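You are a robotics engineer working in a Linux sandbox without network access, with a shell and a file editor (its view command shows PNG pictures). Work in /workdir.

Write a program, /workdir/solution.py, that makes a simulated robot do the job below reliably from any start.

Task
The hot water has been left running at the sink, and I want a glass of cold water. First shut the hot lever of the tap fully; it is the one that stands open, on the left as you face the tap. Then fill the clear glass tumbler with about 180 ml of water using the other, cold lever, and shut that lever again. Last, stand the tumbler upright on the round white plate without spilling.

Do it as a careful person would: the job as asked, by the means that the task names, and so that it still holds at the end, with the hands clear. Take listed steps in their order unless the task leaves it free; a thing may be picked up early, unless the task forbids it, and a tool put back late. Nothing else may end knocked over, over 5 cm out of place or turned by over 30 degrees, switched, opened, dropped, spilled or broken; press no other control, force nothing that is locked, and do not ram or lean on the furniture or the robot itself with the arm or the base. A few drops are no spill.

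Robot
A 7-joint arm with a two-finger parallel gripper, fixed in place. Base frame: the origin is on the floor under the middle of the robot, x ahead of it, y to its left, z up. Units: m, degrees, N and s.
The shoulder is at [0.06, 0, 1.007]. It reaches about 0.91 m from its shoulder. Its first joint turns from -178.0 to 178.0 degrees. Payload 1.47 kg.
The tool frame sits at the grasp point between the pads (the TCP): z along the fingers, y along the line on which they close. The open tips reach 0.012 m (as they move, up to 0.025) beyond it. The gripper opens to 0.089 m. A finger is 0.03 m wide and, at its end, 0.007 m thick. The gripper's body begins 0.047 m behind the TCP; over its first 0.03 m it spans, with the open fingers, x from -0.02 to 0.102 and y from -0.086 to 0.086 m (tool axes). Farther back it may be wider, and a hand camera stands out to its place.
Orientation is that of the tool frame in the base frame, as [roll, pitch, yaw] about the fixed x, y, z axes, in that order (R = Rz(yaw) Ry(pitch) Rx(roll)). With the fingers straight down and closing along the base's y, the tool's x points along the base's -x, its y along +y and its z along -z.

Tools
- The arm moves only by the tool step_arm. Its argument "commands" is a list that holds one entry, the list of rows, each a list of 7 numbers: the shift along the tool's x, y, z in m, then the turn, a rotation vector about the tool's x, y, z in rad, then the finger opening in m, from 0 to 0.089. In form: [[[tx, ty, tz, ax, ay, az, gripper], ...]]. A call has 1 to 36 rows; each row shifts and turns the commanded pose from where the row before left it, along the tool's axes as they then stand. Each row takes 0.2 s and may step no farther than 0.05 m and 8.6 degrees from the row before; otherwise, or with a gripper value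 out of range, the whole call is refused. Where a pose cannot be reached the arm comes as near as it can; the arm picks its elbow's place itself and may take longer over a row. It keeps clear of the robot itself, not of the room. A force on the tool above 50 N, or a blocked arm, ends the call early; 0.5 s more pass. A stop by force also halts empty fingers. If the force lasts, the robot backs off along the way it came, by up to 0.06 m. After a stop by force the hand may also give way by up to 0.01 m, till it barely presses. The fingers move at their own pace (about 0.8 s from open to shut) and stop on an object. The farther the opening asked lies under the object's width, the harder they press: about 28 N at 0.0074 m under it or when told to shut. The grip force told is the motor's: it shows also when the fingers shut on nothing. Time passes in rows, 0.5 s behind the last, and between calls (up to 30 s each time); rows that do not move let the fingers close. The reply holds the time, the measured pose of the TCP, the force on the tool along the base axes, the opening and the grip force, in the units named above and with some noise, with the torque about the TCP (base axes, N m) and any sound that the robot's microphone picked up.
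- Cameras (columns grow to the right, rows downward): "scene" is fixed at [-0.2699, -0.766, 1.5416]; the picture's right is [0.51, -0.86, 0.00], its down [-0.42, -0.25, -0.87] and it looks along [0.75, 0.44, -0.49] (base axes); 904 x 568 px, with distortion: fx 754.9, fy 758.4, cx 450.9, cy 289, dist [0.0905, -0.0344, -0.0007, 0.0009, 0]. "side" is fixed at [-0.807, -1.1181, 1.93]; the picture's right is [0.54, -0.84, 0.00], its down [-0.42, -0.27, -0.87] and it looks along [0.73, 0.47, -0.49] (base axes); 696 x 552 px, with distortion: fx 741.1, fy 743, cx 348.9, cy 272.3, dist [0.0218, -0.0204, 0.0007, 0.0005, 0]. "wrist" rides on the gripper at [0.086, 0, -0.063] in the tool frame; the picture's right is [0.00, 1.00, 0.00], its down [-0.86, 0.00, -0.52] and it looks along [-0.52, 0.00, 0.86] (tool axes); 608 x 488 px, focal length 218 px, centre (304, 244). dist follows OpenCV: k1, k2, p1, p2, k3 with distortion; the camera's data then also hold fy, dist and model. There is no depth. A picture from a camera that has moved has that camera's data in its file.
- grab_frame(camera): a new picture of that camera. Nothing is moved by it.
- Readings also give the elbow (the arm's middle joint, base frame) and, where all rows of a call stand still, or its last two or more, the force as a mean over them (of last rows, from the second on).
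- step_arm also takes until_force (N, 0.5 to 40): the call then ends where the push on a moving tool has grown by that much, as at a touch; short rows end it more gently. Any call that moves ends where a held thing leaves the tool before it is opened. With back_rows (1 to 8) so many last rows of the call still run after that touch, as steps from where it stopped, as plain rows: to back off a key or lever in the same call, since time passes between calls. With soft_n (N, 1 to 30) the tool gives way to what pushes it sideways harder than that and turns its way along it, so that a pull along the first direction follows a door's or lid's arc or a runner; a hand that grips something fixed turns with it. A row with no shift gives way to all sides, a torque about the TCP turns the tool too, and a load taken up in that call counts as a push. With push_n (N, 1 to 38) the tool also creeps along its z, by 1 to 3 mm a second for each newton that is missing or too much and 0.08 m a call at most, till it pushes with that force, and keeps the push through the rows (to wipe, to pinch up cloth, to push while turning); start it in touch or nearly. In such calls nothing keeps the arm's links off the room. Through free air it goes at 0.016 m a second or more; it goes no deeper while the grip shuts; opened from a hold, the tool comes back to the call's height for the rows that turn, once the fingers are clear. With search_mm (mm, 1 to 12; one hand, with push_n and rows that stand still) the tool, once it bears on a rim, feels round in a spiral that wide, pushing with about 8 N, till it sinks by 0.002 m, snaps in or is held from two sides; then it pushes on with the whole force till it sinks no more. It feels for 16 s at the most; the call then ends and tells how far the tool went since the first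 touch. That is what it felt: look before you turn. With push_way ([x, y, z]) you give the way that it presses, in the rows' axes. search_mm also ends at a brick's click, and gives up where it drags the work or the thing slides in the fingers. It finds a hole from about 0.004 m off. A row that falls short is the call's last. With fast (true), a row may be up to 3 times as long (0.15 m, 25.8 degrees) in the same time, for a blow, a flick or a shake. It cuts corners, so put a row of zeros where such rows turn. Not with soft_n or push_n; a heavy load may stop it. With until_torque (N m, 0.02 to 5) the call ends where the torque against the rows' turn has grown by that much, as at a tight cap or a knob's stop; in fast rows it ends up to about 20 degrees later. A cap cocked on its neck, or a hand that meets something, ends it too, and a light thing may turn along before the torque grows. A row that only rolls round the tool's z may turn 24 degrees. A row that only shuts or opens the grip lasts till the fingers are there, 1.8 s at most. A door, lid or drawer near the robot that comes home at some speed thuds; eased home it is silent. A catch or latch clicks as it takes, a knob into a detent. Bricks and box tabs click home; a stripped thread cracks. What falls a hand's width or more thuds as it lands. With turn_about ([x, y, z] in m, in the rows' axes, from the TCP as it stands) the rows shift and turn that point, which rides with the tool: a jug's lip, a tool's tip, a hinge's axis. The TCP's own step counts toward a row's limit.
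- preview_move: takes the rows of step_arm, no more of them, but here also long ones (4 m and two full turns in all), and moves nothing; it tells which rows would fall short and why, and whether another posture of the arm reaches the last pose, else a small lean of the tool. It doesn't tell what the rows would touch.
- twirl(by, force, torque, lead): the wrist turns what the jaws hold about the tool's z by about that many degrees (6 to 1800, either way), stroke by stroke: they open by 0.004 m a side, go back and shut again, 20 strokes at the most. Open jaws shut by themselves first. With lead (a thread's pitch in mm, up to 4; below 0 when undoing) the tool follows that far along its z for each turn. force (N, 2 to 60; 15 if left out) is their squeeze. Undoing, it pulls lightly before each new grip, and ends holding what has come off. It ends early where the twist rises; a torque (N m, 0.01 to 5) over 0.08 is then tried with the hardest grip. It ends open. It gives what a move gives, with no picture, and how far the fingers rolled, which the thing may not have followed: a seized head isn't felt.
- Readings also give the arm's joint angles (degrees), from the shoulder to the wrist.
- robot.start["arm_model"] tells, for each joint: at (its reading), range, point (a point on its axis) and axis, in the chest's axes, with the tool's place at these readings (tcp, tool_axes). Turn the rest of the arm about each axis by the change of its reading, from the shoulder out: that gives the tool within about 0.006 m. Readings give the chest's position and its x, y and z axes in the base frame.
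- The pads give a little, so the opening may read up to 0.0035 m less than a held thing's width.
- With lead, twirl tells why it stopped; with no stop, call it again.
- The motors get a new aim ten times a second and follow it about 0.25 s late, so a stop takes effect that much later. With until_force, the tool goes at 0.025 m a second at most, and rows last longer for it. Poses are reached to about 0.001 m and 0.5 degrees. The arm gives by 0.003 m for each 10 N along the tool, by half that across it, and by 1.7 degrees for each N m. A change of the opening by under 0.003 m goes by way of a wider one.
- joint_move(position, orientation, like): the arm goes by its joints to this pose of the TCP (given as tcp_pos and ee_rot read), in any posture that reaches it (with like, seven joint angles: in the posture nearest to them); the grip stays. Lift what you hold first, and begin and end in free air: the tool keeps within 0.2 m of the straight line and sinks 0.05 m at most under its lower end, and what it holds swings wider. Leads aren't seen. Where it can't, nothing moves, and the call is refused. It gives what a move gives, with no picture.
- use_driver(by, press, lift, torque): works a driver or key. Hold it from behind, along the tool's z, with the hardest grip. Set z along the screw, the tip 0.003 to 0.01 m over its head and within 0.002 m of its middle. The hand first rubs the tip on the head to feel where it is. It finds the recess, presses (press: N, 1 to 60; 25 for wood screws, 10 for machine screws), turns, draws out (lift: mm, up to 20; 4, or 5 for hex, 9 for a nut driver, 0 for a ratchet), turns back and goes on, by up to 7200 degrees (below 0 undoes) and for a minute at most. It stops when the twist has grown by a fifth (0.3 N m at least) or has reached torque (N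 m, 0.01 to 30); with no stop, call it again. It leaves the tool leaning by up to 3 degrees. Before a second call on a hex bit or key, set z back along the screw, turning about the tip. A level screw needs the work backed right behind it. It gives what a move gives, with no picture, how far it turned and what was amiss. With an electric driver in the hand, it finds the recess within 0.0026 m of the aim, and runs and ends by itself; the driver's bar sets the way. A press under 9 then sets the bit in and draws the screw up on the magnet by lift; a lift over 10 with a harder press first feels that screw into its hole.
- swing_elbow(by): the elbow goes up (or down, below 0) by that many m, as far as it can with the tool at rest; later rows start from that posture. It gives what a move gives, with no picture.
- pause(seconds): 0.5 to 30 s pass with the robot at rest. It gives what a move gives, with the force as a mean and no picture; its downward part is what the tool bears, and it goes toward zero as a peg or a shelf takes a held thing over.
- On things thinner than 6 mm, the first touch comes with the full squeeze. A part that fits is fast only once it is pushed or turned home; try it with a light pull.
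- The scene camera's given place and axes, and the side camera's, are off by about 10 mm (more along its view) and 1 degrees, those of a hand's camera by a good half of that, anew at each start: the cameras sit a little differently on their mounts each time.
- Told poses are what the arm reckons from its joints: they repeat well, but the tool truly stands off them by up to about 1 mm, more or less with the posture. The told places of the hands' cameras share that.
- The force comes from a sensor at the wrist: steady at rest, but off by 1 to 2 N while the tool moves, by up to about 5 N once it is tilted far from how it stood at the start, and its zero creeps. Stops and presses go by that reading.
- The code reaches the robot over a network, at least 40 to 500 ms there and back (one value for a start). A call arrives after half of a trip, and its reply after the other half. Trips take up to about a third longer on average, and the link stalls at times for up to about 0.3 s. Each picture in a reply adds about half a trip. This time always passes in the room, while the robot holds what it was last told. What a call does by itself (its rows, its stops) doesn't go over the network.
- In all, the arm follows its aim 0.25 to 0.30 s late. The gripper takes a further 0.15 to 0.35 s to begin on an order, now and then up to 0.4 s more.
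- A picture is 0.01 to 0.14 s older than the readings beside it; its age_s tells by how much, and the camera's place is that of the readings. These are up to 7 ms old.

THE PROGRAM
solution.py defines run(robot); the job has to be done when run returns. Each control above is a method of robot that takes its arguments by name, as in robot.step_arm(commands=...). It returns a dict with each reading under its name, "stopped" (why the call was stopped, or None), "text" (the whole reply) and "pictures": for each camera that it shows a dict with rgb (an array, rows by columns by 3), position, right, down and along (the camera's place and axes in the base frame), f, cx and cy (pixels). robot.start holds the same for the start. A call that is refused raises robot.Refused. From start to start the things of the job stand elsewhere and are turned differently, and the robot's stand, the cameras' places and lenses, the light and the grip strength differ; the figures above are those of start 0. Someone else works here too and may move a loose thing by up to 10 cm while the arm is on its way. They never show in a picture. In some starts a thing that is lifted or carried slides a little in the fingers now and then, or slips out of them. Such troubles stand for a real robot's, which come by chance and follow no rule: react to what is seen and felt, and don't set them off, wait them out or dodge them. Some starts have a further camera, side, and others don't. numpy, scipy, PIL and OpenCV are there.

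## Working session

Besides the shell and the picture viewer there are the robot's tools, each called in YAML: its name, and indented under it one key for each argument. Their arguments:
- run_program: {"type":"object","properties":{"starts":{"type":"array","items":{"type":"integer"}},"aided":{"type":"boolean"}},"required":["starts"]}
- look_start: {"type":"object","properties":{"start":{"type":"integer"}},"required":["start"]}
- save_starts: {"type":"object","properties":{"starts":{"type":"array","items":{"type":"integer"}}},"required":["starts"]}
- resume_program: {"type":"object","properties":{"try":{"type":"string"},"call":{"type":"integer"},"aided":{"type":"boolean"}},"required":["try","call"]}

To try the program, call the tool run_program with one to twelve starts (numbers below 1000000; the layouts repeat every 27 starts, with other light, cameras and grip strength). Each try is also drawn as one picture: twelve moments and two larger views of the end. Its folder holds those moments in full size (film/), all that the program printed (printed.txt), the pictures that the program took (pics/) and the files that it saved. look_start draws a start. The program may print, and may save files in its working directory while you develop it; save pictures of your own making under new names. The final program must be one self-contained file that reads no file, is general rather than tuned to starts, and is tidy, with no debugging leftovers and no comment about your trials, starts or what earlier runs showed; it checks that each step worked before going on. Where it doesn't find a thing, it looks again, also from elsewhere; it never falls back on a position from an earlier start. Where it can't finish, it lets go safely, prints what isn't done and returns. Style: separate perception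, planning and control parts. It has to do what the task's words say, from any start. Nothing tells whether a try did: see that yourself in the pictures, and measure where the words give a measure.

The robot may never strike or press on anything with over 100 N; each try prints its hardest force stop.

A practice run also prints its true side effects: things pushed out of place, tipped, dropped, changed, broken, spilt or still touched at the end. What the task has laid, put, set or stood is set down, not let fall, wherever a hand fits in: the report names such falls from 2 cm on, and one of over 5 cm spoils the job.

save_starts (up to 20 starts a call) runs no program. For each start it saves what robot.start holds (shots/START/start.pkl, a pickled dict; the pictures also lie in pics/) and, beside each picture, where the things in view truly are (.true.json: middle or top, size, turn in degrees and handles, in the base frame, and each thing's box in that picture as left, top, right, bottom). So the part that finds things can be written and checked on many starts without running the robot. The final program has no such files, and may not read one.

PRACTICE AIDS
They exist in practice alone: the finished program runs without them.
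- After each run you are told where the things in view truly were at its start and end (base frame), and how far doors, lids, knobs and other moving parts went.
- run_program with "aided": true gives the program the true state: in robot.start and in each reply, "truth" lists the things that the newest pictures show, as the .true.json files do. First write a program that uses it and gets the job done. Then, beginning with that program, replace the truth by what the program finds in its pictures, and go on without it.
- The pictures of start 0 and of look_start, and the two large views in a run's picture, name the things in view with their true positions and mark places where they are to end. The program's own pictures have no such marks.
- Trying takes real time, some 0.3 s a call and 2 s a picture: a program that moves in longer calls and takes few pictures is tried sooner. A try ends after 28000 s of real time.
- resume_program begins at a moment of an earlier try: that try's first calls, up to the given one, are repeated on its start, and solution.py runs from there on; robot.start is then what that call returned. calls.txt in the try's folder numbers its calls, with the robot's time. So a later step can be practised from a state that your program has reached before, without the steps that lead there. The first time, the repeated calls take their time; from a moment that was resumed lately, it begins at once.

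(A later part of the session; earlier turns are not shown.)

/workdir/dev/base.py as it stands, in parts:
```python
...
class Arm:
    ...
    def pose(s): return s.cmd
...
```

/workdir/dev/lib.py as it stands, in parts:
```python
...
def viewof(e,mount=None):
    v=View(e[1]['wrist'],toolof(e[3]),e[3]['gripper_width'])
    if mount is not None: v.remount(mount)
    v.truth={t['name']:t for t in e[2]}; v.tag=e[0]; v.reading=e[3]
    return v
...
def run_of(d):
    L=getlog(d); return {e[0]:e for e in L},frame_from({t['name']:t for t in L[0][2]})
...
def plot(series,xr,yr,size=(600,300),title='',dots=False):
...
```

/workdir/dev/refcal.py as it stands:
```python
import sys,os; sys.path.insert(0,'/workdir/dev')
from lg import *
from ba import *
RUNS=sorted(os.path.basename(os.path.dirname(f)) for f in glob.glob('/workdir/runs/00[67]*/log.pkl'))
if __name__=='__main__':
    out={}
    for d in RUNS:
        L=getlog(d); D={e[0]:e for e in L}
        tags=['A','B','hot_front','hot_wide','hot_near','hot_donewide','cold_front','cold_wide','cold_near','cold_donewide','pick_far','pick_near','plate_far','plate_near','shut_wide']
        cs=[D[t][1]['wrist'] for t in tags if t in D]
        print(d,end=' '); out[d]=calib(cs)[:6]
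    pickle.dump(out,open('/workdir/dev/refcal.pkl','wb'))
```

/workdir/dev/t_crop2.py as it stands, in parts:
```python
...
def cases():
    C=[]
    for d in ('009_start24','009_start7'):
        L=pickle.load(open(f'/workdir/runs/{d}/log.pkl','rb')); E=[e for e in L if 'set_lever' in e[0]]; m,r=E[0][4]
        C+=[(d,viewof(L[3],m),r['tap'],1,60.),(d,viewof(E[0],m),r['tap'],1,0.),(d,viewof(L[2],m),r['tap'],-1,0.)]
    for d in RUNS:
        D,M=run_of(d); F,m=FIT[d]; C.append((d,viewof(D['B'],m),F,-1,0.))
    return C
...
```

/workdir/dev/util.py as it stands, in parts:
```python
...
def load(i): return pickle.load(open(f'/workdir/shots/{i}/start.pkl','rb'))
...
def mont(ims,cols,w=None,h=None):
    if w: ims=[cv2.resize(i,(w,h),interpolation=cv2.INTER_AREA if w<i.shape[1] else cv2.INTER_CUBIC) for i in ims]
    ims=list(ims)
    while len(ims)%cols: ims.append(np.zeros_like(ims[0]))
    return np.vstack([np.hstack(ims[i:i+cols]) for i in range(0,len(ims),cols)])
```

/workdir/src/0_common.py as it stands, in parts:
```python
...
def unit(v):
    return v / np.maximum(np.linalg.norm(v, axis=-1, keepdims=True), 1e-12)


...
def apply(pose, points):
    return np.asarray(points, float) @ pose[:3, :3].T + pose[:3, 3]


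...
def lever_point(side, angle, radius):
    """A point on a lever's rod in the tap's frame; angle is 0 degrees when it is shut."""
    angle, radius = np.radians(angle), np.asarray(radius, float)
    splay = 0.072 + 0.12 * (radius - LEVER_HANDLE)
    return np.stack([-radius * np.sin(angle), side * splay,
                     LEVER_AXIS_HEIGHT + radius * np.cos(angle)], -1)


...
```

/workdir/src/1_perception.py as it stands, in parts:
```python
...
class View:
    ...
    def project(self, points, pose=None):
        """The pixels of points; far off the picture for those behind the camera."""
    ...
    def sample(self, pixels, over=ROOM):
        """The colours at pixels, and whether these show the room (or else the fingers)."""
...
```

View /workdir/v/p.png

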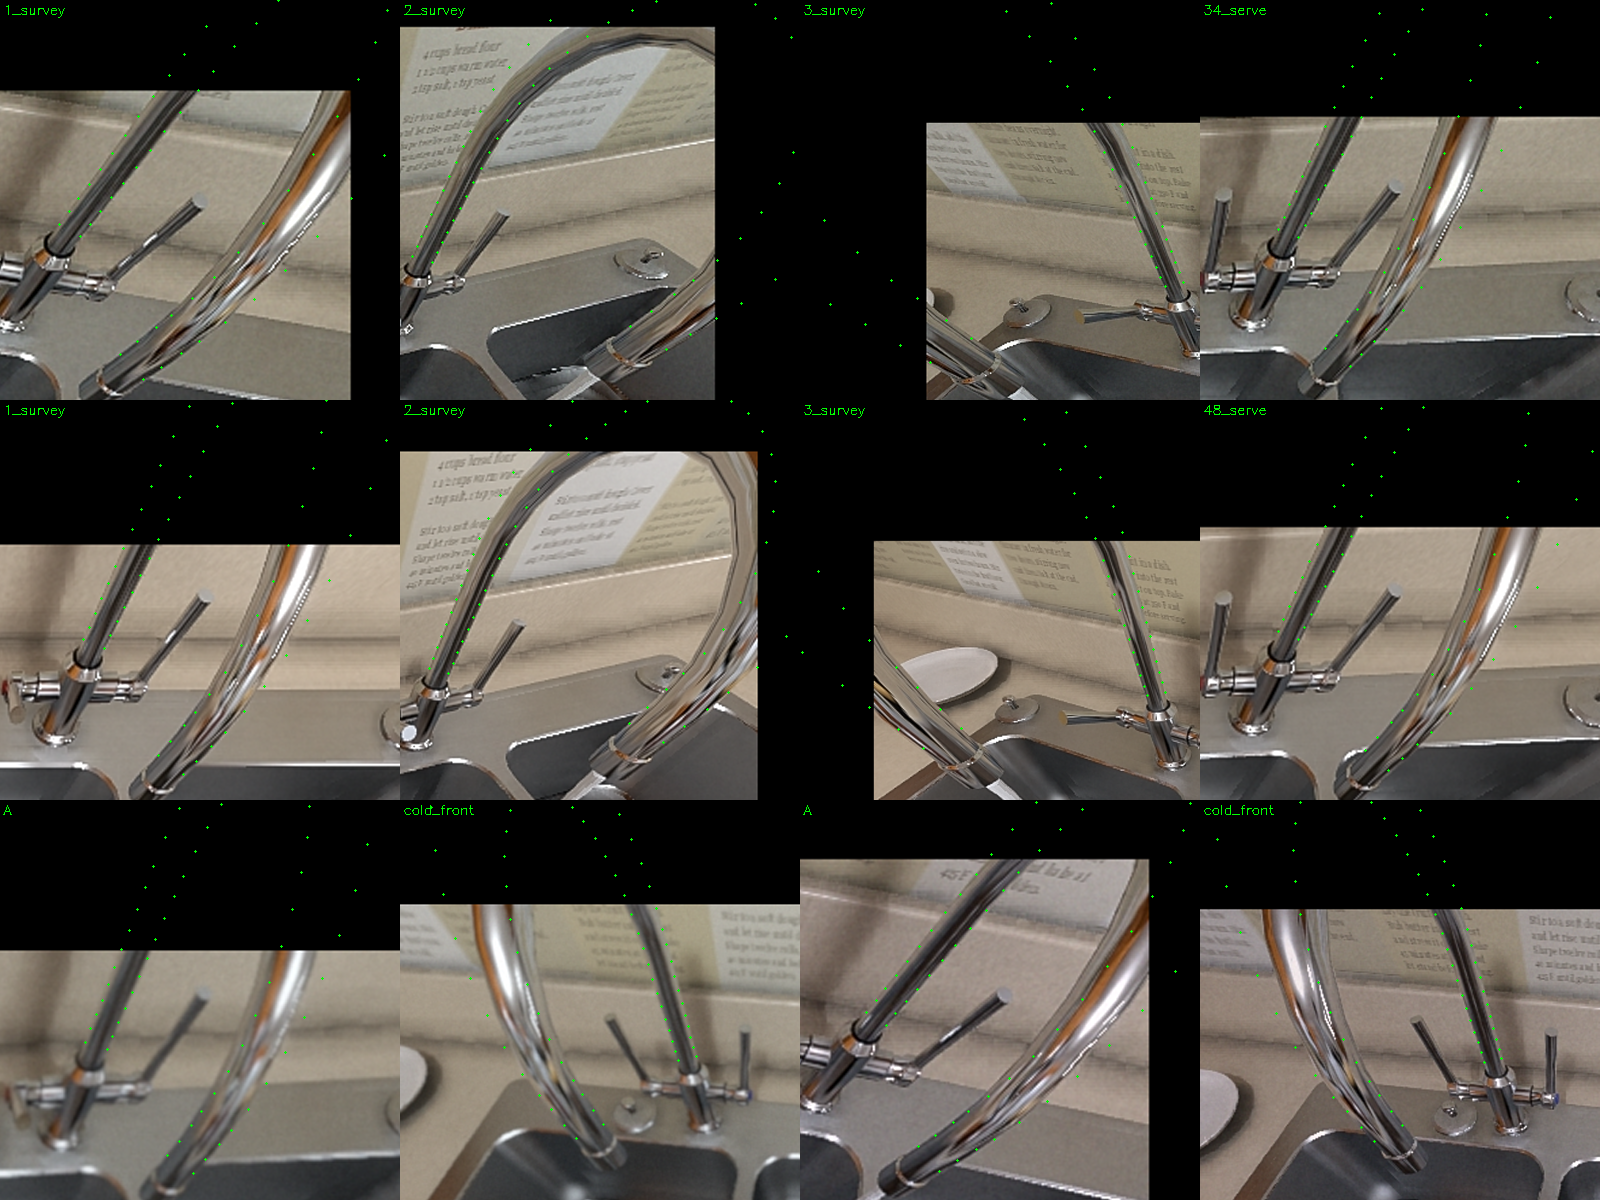

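```bash
cd /workdir/dev; cat > t_tube.py <<'E'
from lib import *
from t_crop2 import cases
FIT=pickle.load(open('fit.pkl','rb'))
def across_tube(view, line, radii, offsets):
    aside = unit(np.cross(np.gradient(line, axis=-2), line - view.pose[:3, 3]))
    colours, clear = view.sample(view.project(line[..., None, :] + (radii * aside)[..., None, :] * np.reshape(offsets, (-1, 1))))
    return colours.mean(-1), clear.all(-1)
rad=np.linspace(.03,LEVER_LENGTH-.006,20); th=np.interp(rad,(.02,LEVER_LENGTH),ROD_RADII)[:,None]
u=np.arange(-3,3.01,.1); S=[]; S2=[]
for d,v,F,side,a in cases():
    sh,cl=across_tube(v,apply(F,lever_point(side,a,rad)),side*th,u); p=sh.mean(0); S.append((u,p-p[:5].mean()))
    angles=np.arange(-6,86.); lines=np.array([apply(F,lever_point(side,x,rad)) for x in angles])
    sh,cl=across_tube(v,lines,side*th,(-1.6,-.5,1.6)); f,dk,b=np.moveaxis(sh,-1,0)
    sc=np.mean(cl*(np.minimum(f,b)-dk),1); S2.append((angles-a,sc)); i=sc.argmax(); print(d,side,a,angles[i],sc[i].round(2),sc[abs(angles-angles[i])>10].max().round(2))
ims=[plot(S,(-3,3),(-1.2,.5),(800,400)),plot(S2,(-70,90),(-1,1),(800,400))]
cv2.imwrite('/workdir/v/p.png',mont(ims,2,800,400))
E
python3 t_tube.py
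```

```text
009_start24 1 60.0 67.0 0.39 -0.02
009_start24 1 0.0 8.0 0.42 -0.0
009_start24 -1 0.0 8.0 0.47 0.03
009_start7 1 60.0 67.0 0.46 -0.02
009_start7 1 0.0 8.0 0.61 0.0
009_start7 -1 0.0 8.0 0.51 -0.0
006_start16 -1 0.0 8.0 0.48 0.0
006_start3 -1 0.0 7.0 0.49 0.02
007_start0 -1 0.0 7.0 0.34 -0.0
007_start11 -1 0.0 7.0 0.66 0.03
007_start13 -1 0.0 5.0 0.43 0.0
007_start2 -1 0.0 8.0 0.62 0.01
007_start20 -1 0.0 7.0 0.44 0.0
007_start22 -1 0.0 7.0 0.52 0.01
007_start24 -1 0.0 8.0 0.45 0.03
007_start5 -1 0.0 7.0 0.52 0.01
007_start7 -1 0.0 8.0 0.53 0.03
007_start9 -1 0.0 7.0 0.45 0.0
```

View /workdir/v/p.png

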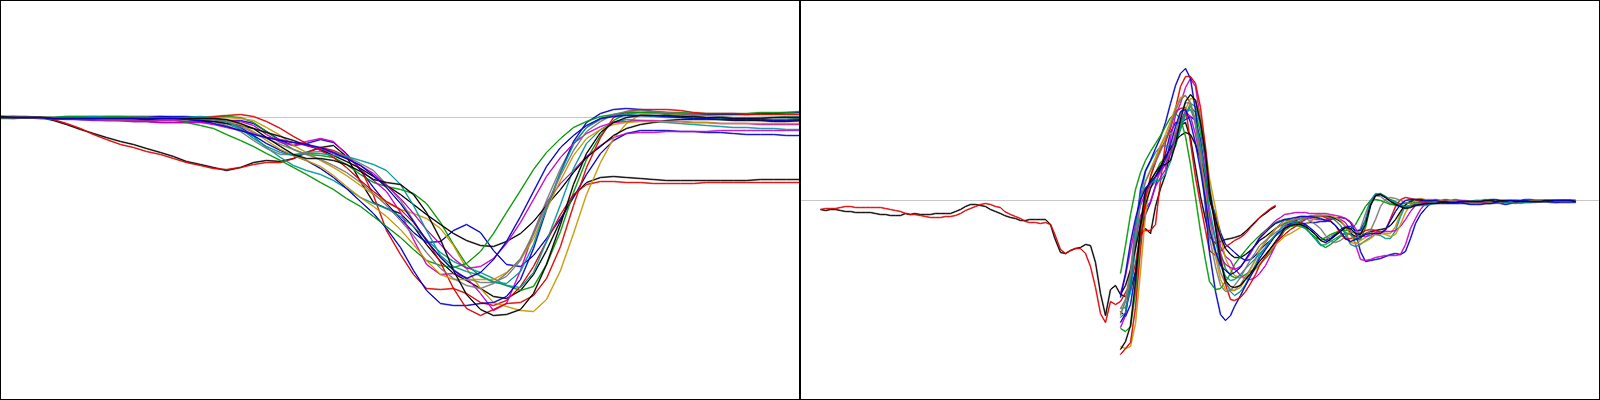

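```bash
cd /workdir/dev; cat > t_tube2.py <<'E'
from lib import *
from t_crop2 import cases
FIT=pickle.load(open('fit.pkl','rb'))
def across_tube(view, line, radii, offsets):
    aside = unit(np.cross(np.gradient(line, axis=-2), line - view.pose[:3, 3]))
    colours, clear = view.sample(view.project(line[..., None, :] + (radii * aside)[..., None, :] * np.reshape(offsets, (-1, 1))))
    return colours, clear.all(-1)
rad=np.linspace(.03,LEVER_LENGTH-.006,20); th=np.interp(rad,(.02,LEVER_LENGTH),ROD_RADII)[:,None]
o=[]
for d,v,F,side,a in cases():
    angles=np.arange(-6,86.,.5); lines=np.array([apply(F,lever_point(side,x,rad)) for x in angles])
    sh,cl=across_tube(v,lines,side*th,(-1.3,.65,1.7)); f,dk,b=np.moveaxis(sh.mean(-1),-1,0)
    sc=np.mean(cl*(np.minimum(f,b)-dk),1); o.append((angles[sc.argmax()]-a,sc.max().round(2)))
print(np.array(o).T)
sets=[]
for d in ('009_start24','009_start7'):
    L=pickle.load(open(f'/workdir/runs/{d}/log.pkl','rb')); E=[e for e in L if 'set_lever' in e[0]]; m,r=E[0][4]
    sets.append((r['tap'],[viewof(e,m) for e in L[1:4]],0)); sets.append((r['tap'],[viewof(L[-1],m)],-8.2 if '24' in d else 0))
for d in RUNS:
    D,M=run_of(d); F,m=FIT[d]; sets.append((F,[viewof(D[t],m) for t in ('A','B','cold_front')],0))
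def line(sw,top=1.125,reach=.19):
    bend=reach/2; arc=np.linspace(.45*np.pi,np.pi,30); out=np.r_[bend*(1-np.cos(arc)),np.full(5,reach)]; h=np.r_[top+bend*np.sin(arc),np.linspace(top-.005,1.092,5)]
    s=np.radians(sw); return np.stack([-out*np.cos(s),-out*np.sin(s),h],-1)
u=np.arange(-2.2,2.21,.2); mid=(u[1:]+u[:-1])/2
def score(v,lines,r=.0105):
    c,cl=across_tube(v,lines,r,u); e=np.linalg.norm(np.diff(c,axis=-2),axis=-1); e=e/(e+.1)
    return np.mean(cl*(e[...,abs(mid)<1].mean(-1)-e[...,abs(mid)>1.2].mean(-1)),-1)
best=[]
for top in (1.105,1.11,1.115,1.12,1.125):
    print(top,[round(np.mean([score(v,apply(F,line(sw,top,re))) for F,V,sw in sets for v in V]),3) for re in (.18,.185,.19,.195)])
ang=np.arange(-60,60.1); S=[]
for F,V,sw in sets:
    sc=np.array([score(v,np.array([apply(F,line(a,1.115)) for a in ang])) for v in V]); s=sc.mean(0); i=s.argmax()
    print(sw,ang[sc.argmax(1)],sc.max(1).round(2),ang[i],s[i].round(2),s[abs(ang-ang[i])>8].max().round(2)); S.append((ang,s))
cv2.imwrite('/workdir/v/p.png',plot(S,(-60,60),(-.3,.4),(900,400)))
E
python3 t_tube2.py
```

```text
[[ 0.5   1.5   1.5   0.5   0.5   1.5   1.    0.    0.5  -1.   -1.5  -0.5  -0.5   0.5   0.5  -0.5   1.   -1.  ]
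 [ 0.5   0.54  0.66  0.52  0.72  0.78  0.64  0.61  0.47  0.73  0.55  0.8   0.56  0.61  0.62  0.67  0.76  0.62]]
1.105 [np.float32(0.063), np.float32(0.137), np.float32(0.175), np.float32(0.154)]
1.11 [np.float32(0.076), np.float32(0.143), np.float32(0.168), np.float32(0.137)]
1.115 [np.float32(0.089), np.float32(0.144), np.float32(0.154), np.float32(0.123)]
1.12 [np.float32(0.096), np.float32(0.137), np.float32(0.14), np.float32(0.107)]
1.125 [np.float32(0.097), np.float32(0.128), np.float32(0.125), np.float32(0.088)]
0 [ -1. -47.  40.] [0.2  0.15 0.1 ] 0.0 0.08 0.06
-8.2 [-9.] [0.29] -9.0 0.29 0.18
0 [  0. -43.  40.] [0.26 0.17 0.09] 0.0 0.13 0.06
0 [0.] [0.29] 0.0 0.29 0.17
0 [ -1. -44.   1.] [0.24 0.16 0.22] 0.0 0.17 0.05
0 [-27. -47.   0.] [0.21 0.16 0.21] 0.0 0.15 0.06
0 [ -1. -41.   0.] [0.21 0.16 0.22] 0.0 0.17 0.06
0 [  0. -44.   1.] [0.22 0.15 0.24] 0.0 0.17 0.06
0 [-29. -45.   1.] [0.23 0.18 0.25] -1.0 0.15 0.09
0 [-27. -42.   1.] [0.22 0.17 0.27] 0.0 0.18 0.06
0 [-26. -43.   0.] [0.18 0.17 0.18] -1.0 0.14 0.06
0 [ -1. -44.   1.] [0.2  0.16 0.22] -1.0 0.15 0.06
0 [-60. -46.   1.] [0.   0.15 0.23] 1.0 0.08 0.05
0 [ -1. -44.   1.] [0.25 0.14 0.23] 0.0 0.18 0.07
0 [ -1. -46.   0.] [0.23 0.16 0.24] 0.0 0.17 0.06
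0 [ -1. -44.   1.] [0.22 0.17 0.22] -1.0 0.17 0.05
```

```bash
cd /workdir/dev; python3 - <<'E'
import re
s=open('t_tube2.py').read()
s=s[:s.index('best=[]')]+'''
for top in (1.095,1.10,1.105,1.11):
  for r in (.009,.0105,.012):
    print(top,r,[round(float(np.mean([score(v,apply(F,line(sw,top,re)),r) for F,V,sw in sets for v in V])),3) for re in (.188,.19,.192,.194)])
ang=np.arange(-60,60.1); S=[]
for F,V,sw in sets:
    sc=np.array([score(v,np.array([apply(F,line(a,1.103,.191)) for a in ang])) for v in V]); s=sc.mean(0); i=s.argmax()
    print(sw,ang[sc.argmax(1)],sc.max(1).round(2),ang[i],s[i].round(2),s[abs(ang-ang[i])>8].max().round(2)); S.append((ang,s))
'''
s=s.replace("np.linspace(top-.005,1.092,5)","np.linspace(top-.003,1.088,5)")
open('t_tube2.py','w').write(s)
E
python3 t_tube2.py
```

```text
[[ 0.5   1.5   1.5   0.5   0.5   1.5   1.    0.    0.5  -1.   -1.5  -0.5  -0.5   0.5   0.5  -0.5   1.   -1.  ]
 [ 0.5   0.54  0.66  0.52  0.72  0.78  0.64  0.61  0.47  0.73  0.55  0.8   0.56  0.61  0.62  0.67  0.76  0.62]]
1.095 0.009 [0.118, 0.131, 0.146, 0.155]
1.095 0.0105 [0.155, 0.168, 0.171, 0.17]
1.095 0.012 [0.17, 0.183, 0.183, 0.173]
1.1 0.009 [0.128, 0.139, 0.15, 0.155]
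1.1 0.0105 [0.162, 0.173, 0.174, 0.17]
1.1 0.012 [0.173, 0.184, 0.183, 0.17]
1.105 0.009 [0.134, 0.14, 0.148, 0.151]
1.105 0.0105 [0.167, 0.173, 0.171, 0.158]
1.105 0.012 [0.174, 0.18, 0.174, 0.162]
1.11 0.009 [0.135, 0.14, 0.145, 0.141]
1.11 0.0105 [0.167, 0.167, 0.157, 0.146]
1.11 0.012 [0.172, 0.173, 0.158, 0.143]
0 [  0. -45.  40.] [0.23 0.16 0.11] 0.0 0.09 0.07
-8.2 [-8.] [0.28] -8.0 0.28 0.18
0 [  0. -44.  41.] [0.3  0.19 0.12] 1.0 0.15 0.07
0 [1.] [0.3] 1.0 0.3 0.17
0 [  0. -44.   0.] [0.26 0.19 0.24] 0.0 0.19 0.06
0 [-27. -45.   0.] [0.23 0.16 0.23] -1.0 0.17 0.07
0 [  0. -42.  -1.] [0.22 0.18 0.26] 0.0 0.19 0.06
0 [  0. -44.   0.] [0.26 0.17 0.25] 0.0 0.19 0.07
0 [-30. -45.   0.] [0.24 0.2  0.25] -1.0 0.17 0.1
0 [  0. -43.   0.] [0.24 0.2  0.28] 0.0 0.21 0.08
0 [-26. -43.  -1.] [0.2 0.2 0.2] 0.0 0.16 0.07
0 [ -1. -42.   0.] [0.22 0.18 0.24] 0.0 0.18 0.06
0 [-60. -46.   1.] [0.   0.17 0.27] 1.0 0.1 0.06
0 [  0. -44.   0.] [0.26 0.17 0.24] 0.0 0.2 0.08
0 [ -1. -45.  -1.] [0.26 0.17 0.24] -1.0 0.19 0.07
0 [  0. -43.   0.] [0.24 0.19 0.23] -1.0 0.18 0.06
```

```bash
cd /workdir; sed -n '/^6_close_in/,$p' runs/009_start7/printed.txt | grep -v "plate \|glass 0\|glass 1" | sed "s/('hot ', [-0-9.]*, None), //" | cut -c1-170
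```

```text
6_close_in 79.3 [ 39 -76 -72 141  -4  51 -73] [('tumb', [0.481, -0.071, 0.96], 0)]
7_close_in 82.2 [ 41 -76 -83 147  -8  43 -80] [('tumb', [0.481, -0.071, 0.96], 0)]
8_close_in 86.8 [ 51 -74 -83 149  -7  31 -77] [('tumb', [0.481, -0.071, 0.96], 0)]
9_check_hold 91.0 [ 50 -74 -81 149  -7  32 -76] [('tumb', [0.48, -0.07, 0.96], 0)]
      hold 0.0141 [ 0.5 -1.2] [-0.351  0.432  0.913] [0.86, -1.04, 1.53]
      down [ 0.0001  0.0004 -0.0011]
10_close_in 107.7 [ -35  -13  -19  135   62   88 -124] [('tumb', [0.479, -0.067, 0.96], 0)]
11_close_in 110.6 [ -32   -6  -18  141   67   82 -135] [('tumb', [0.479, -0.067, 0.96], 0)]
12_close_in 115.3 [ -27   -8  -12  143   74   75 -133] [('tumb', [0.479, -0.067, 0.96], 0)]
13_check_hold 119.2 [ -27   -9  -12  142   74   75 -131] [('tumb', [0.479, -0.066, 0.972], 0)]
      hold -0.0003 [ 0.7 -1.7] [-0.355  0.435  0.926] [0.56, 0.32, -3.45]
      leg 121.1 stopped in row 3: the force on the tool changed by as much as was asked; the commanded pose now lies on the row's line, as far along as the tool got
14_check_hold 122.2 [ -28  -11  -13  144   74   74 -131] [('tumb', [0.47, -0.08, 0.96], 0)]
      hold 0.0129 [ 0.5 -1. ] [-0.351  0.418  0.914] [0.35, -0.52, -0.17]
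      down [ 0.0009  0.0001 -0.0004]
15_close_in 137.1 [ -34  -15  -22  137   61   88 -124] [('tumb', [0.469, -0.078, 0.96], 0)]
16_close_in 140.1 [ -32   -8  -21  142   66   82 -135] [('tumb', [0.469, -0.078, 0.96], 0)]
17_close_in 144.7 [ -26   -9  -15  144   73   75 -133] [('tumb', [0.469, -0.078, 0.96], 0)]
18_check_hold 148.9 [ -26  -11  -15  144   73   75 -131] [('tumb', [0.468, -0.077, 0.972], 0)]
      hold 0.0003 [ 0.7 -2.1] [-0.355  0.419  0.926] [0.35, -0.05, -3.61]
      leg 152.6 stopped in row 9: the force on the tool changed by as much as was asked; the commanded pose now lies on the row's line, as far along as the tool got
19_check_hold 153.7 [ -34  -17  -16  150   73   71 -130] [('tumb', [0.435, -0.129, 0.962], 3)]
      hold 0.012 [1.9 1.4] [-0.339  0.356  0.915] [0.22, 0.24, 1.08]
      down [ 0.0007 -0.0006  0.0014]
20_close_in 168.2 [ -43  -18  -23  139   58   89 -124] [('tumb', [0.434, -0.131, 0.962], 3)]
21_close_in 171.1 [ -40  -11  -22  145   63   82 -135] [('tumb', [0.434, -0.131, 0.962], 3)]
22_close_in 175.8 [ -35  -12  -16  147   72   75 -133] [('tumb', [0.434, -0.131, 0.962], 3)]
23_check_hold 179.9 [ -35  -14  -16  147   71   75 -131] [('tumb', [0.434, -0.129, 0.974], 3)]
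      hold -0.001 [ 1.9 -0.1] [-0.342  0.357  0.927] [0.34, 0.11, -3.42]
      leg 184.6 None
24_check_hold 185.7 [ -42  -21  -22  152   72   68 -128] [('tumb', [0.383, -0.208, 0.973], 3)]
      hold -0.001 [1.5 0.6] [-0.32   0.265  0.927] [-0.25, 0.36, -3.67]
      leg 190.5 None
25_check_hold 191.6 [ -50  -24  -24  154   76   60 -127] [('tumb', [0.332, -0.289, 0.973], 3), ('cold', 19.9, None)]
      hold -0.0013 [ 0.8 -0. ] [-0.298  0.173  0.927] [-0.19, 0.12, -3.58]
      leg 196.2 None
26_check_hold 197.4 [ -53  -23  -27  153   85   50 -128] [('tumb', [0.28, -0.368, 0.973], 3), ('cold', 19.9, None)]
      hold -0.0011 [ 0.8 -0.3] [-0.278  0.08   0.927] [-0.08, -0.14, -3.28]
      leg 202.0 None
27_check_hold 203.1 [ -54  -17  -28  148  102   39 -133] [('tumb', [0.23, -0.447, 0.973], 3), ('cold', 19.9, None)]
      hold -0.0015 [ 1.1 -1. ] [-0.259 -0.012  0.928] [-0.28, -0.03, -3.4]
28_check_hold 208.9 [ -54  -17  -28  148  102   39 -133] [('tumb', [0.23, -0.447, 0.973], 3), ('cold', 19.9, None)]
      hold -0.0015 [ 1.  -0.9] [-0.258 -0.012  0.927] [-0.16, -0.16, -3.99]
      volume 3.0 50.182115960841884
29_check_hold 217.7 [ -53  -17  -28  148  102   39 -133] [('tumb', [0.23, -0.447, 0.973], 3), ('cold', 19.9, None)]
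      hold -0.0015 [ 0.9 -0.9] [-0.258 -0.012  0.927] [-0.13, -0.21, -4.64]
      volume 9.0 137.02594025073577
30_check_hold 223.2 [ -53  -17  -29  148  101   39 -133] [('tumb', [0.23, -0.447, 0.973], 3), ('cold', 19.9, None)]
      hold -0.0013 [ 0.8 -0.9] [-0.258 -0.012  0.927] [0.15, -0.22, -5.05]
      volume 11.8 177.80370371369924
The glass holds 178 ml.
31_check_hold 224.6 [ -53  -17  -29  148  101   39 -133] [('tumb', [0.23, -0.447, 0.973], 3), ('cold', 19.9, None)]
      hold -0.0013 [ 0.8 -0.9] [-0.258 -0.012  0.927] [0.05, -0.18, -5.01]
      leg 229.3 None
32_check_hold 230.4 [ -53  -25  -24  155   91   44 -129] [('tumb', [0.282, -0.368, 0.973], 3), ('cold', 19.9, None)]
      hold -0.0011 [ 0.9 -0.6] [-0.277  0.081  0.927] [-0.13, -0.05, -5.43]
      leg 235.0 None
33_check_hold 236.1 [ -49  -30  -21  159   85   49 -126] [('tumb', [0.335, -0.29, 0.973], 3), ('cold', 19.9, None)]
      hold -0.0015 [ 0.7 -0.2] [-0.295  0.174  0.927] [-0.18, 0.42, -5.33]
      leg 240.8 None
34_check_hold 241.9 [ -42  -30  -16  160   83   54 -126] [('tumb', [0.387, -0.211, 0.973], 3), ('cold', 19.9, None)]
      hold -0.0014 [ 1.9 -0.2] [-0.316  0.265  0.927] [-0.3, 0.39, -5.3]
      leg 246.6 None
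35_check_hold 247.7 [ -34  -26  -11  157   85   57 -127] [('tumb', [0.439, -0.133, 0.973], 3)]
      hold -0.0013 [ 1.7 -0.1] [-0.334  0.358  0.927] [0.01, 0.48, -5.33]
      leg 251.4 None
36_check_hold 252.6 [ -28  -19   -7  152   86   60 -129] [('tumb', [0.479, -0.074, 0.973], 3)]
      hold -0.0013 [ 1.7 -0.2] [-0.349  0.428  0.927] [0.21, 0.47, -5.16]
      down [ 0.0002 -0.0005 -0.0004]
37_stand 264.2 [ -36  -31  -16  151   68   72 -117] [('tumb', [0.479, -0.074, 0.96], 0)]
      gripped 0.0127 [-0.0002  0.0001 -0.0003] (np.float64(0.0003467199053802081), np.float64(0.2162615794682283)) [-0.4, 0.0, -1.2]
      stroke -0.14001004171287512 [0.0, 1.6, -1.1] stopped in row 8: the force on the tool changed by as much as was asked; the commanded pose now lies on the row's line,
      press -0.2633394279873986 [-0.7, 2.2, -0.7] stopped in row 6: the force on the tool changed by as much as was asked; the commanded pose now lies on the row's line, 
38_set_lever 289.6 [ -90    6  -10  109   73   55 -102] [('tumb', [0.479, -0.074, 0.96], 0), ('cold', -0.0, None)]
      lever seen 46.0 true -0.0
      lever -1 -0.0
39_close_in 298.3 [ 38 -77 -72 141  -5  52 -72] [('tumb', [0.479, -0.074, 0.96], 0)]
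40_close_in 301.3 [ 40 -77 -83 147  -9  44 -78] [('tumb', [0.479, -0.074, 0.96], 0)]
41_close_in 305.9 [ 50 -75 -83 149  -9  32 -76] [('tumb', [0.479, -0.074, 0.96], 0)]
42_check_hold 310.9 [ 50 -74 -82 148  -8  33 -75] [('tumb', [0.479, -0.073, 0.971], 0)]
      hold 0.0012 [-0.2 -1. ] [-0.35   0.429  0.924] [-0.06, 0.6, -5.21]
      leg 315.7 None
43_check_hold 316.8 [ 64 -71 -87 135  -8  26 -74] [('tumb', [0.558, -0.124, 0.971], 0)]
      hold 0.0014 [-0.4 -1. ] [-0.257  0.449  0.924] [-0.23, 0.66, -5.16]
      leg 321.5 None
44_check_hold 322.6 [ 77 -70 -92 120  -8  22 -72] [('tumb', [0.637, -0.177, 0.971], 0)]
      hold 0.0011 [-0.5 -0.8] [-0.163  0.468  0.924] [-0.23, 0.66, -5.29]
      leg 327.5 None
45_check_hold 328.6 [ 91 -68 -97 101  -7  22 -68] [('tumb', [0.716, -0.23, 0.991], 0)]
      hold 0.0012 [-0.4 -0.7] [-0.07   0.486  0.944] [-0.17, 0.4, -5.3]
      leg 332.6 None
46_check_hold 333.7 [ 105  -70 -103   83   -7   23  -66] [('tumb', [0.781, -0.273, 0.991], 1)]
      hold 0.0022 [-0.4 -0.2] [0.007 0.502 0.944] [-0.26, 0.62, -5.37]
      down [-0.      0.0002  0.0014]
47_stand 345.9 [ 89 -65 -96  93  -7  28 -64] [('tumb', [0.781, -0.273, 0.966], 0)]
48_serve 353.3 [ 24 -65 -17 126 -50  92  48] [('tumb', [0.781, -0.273, 0.966], 0)]
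Done.
cpu 21.308706787 time 353.3
```

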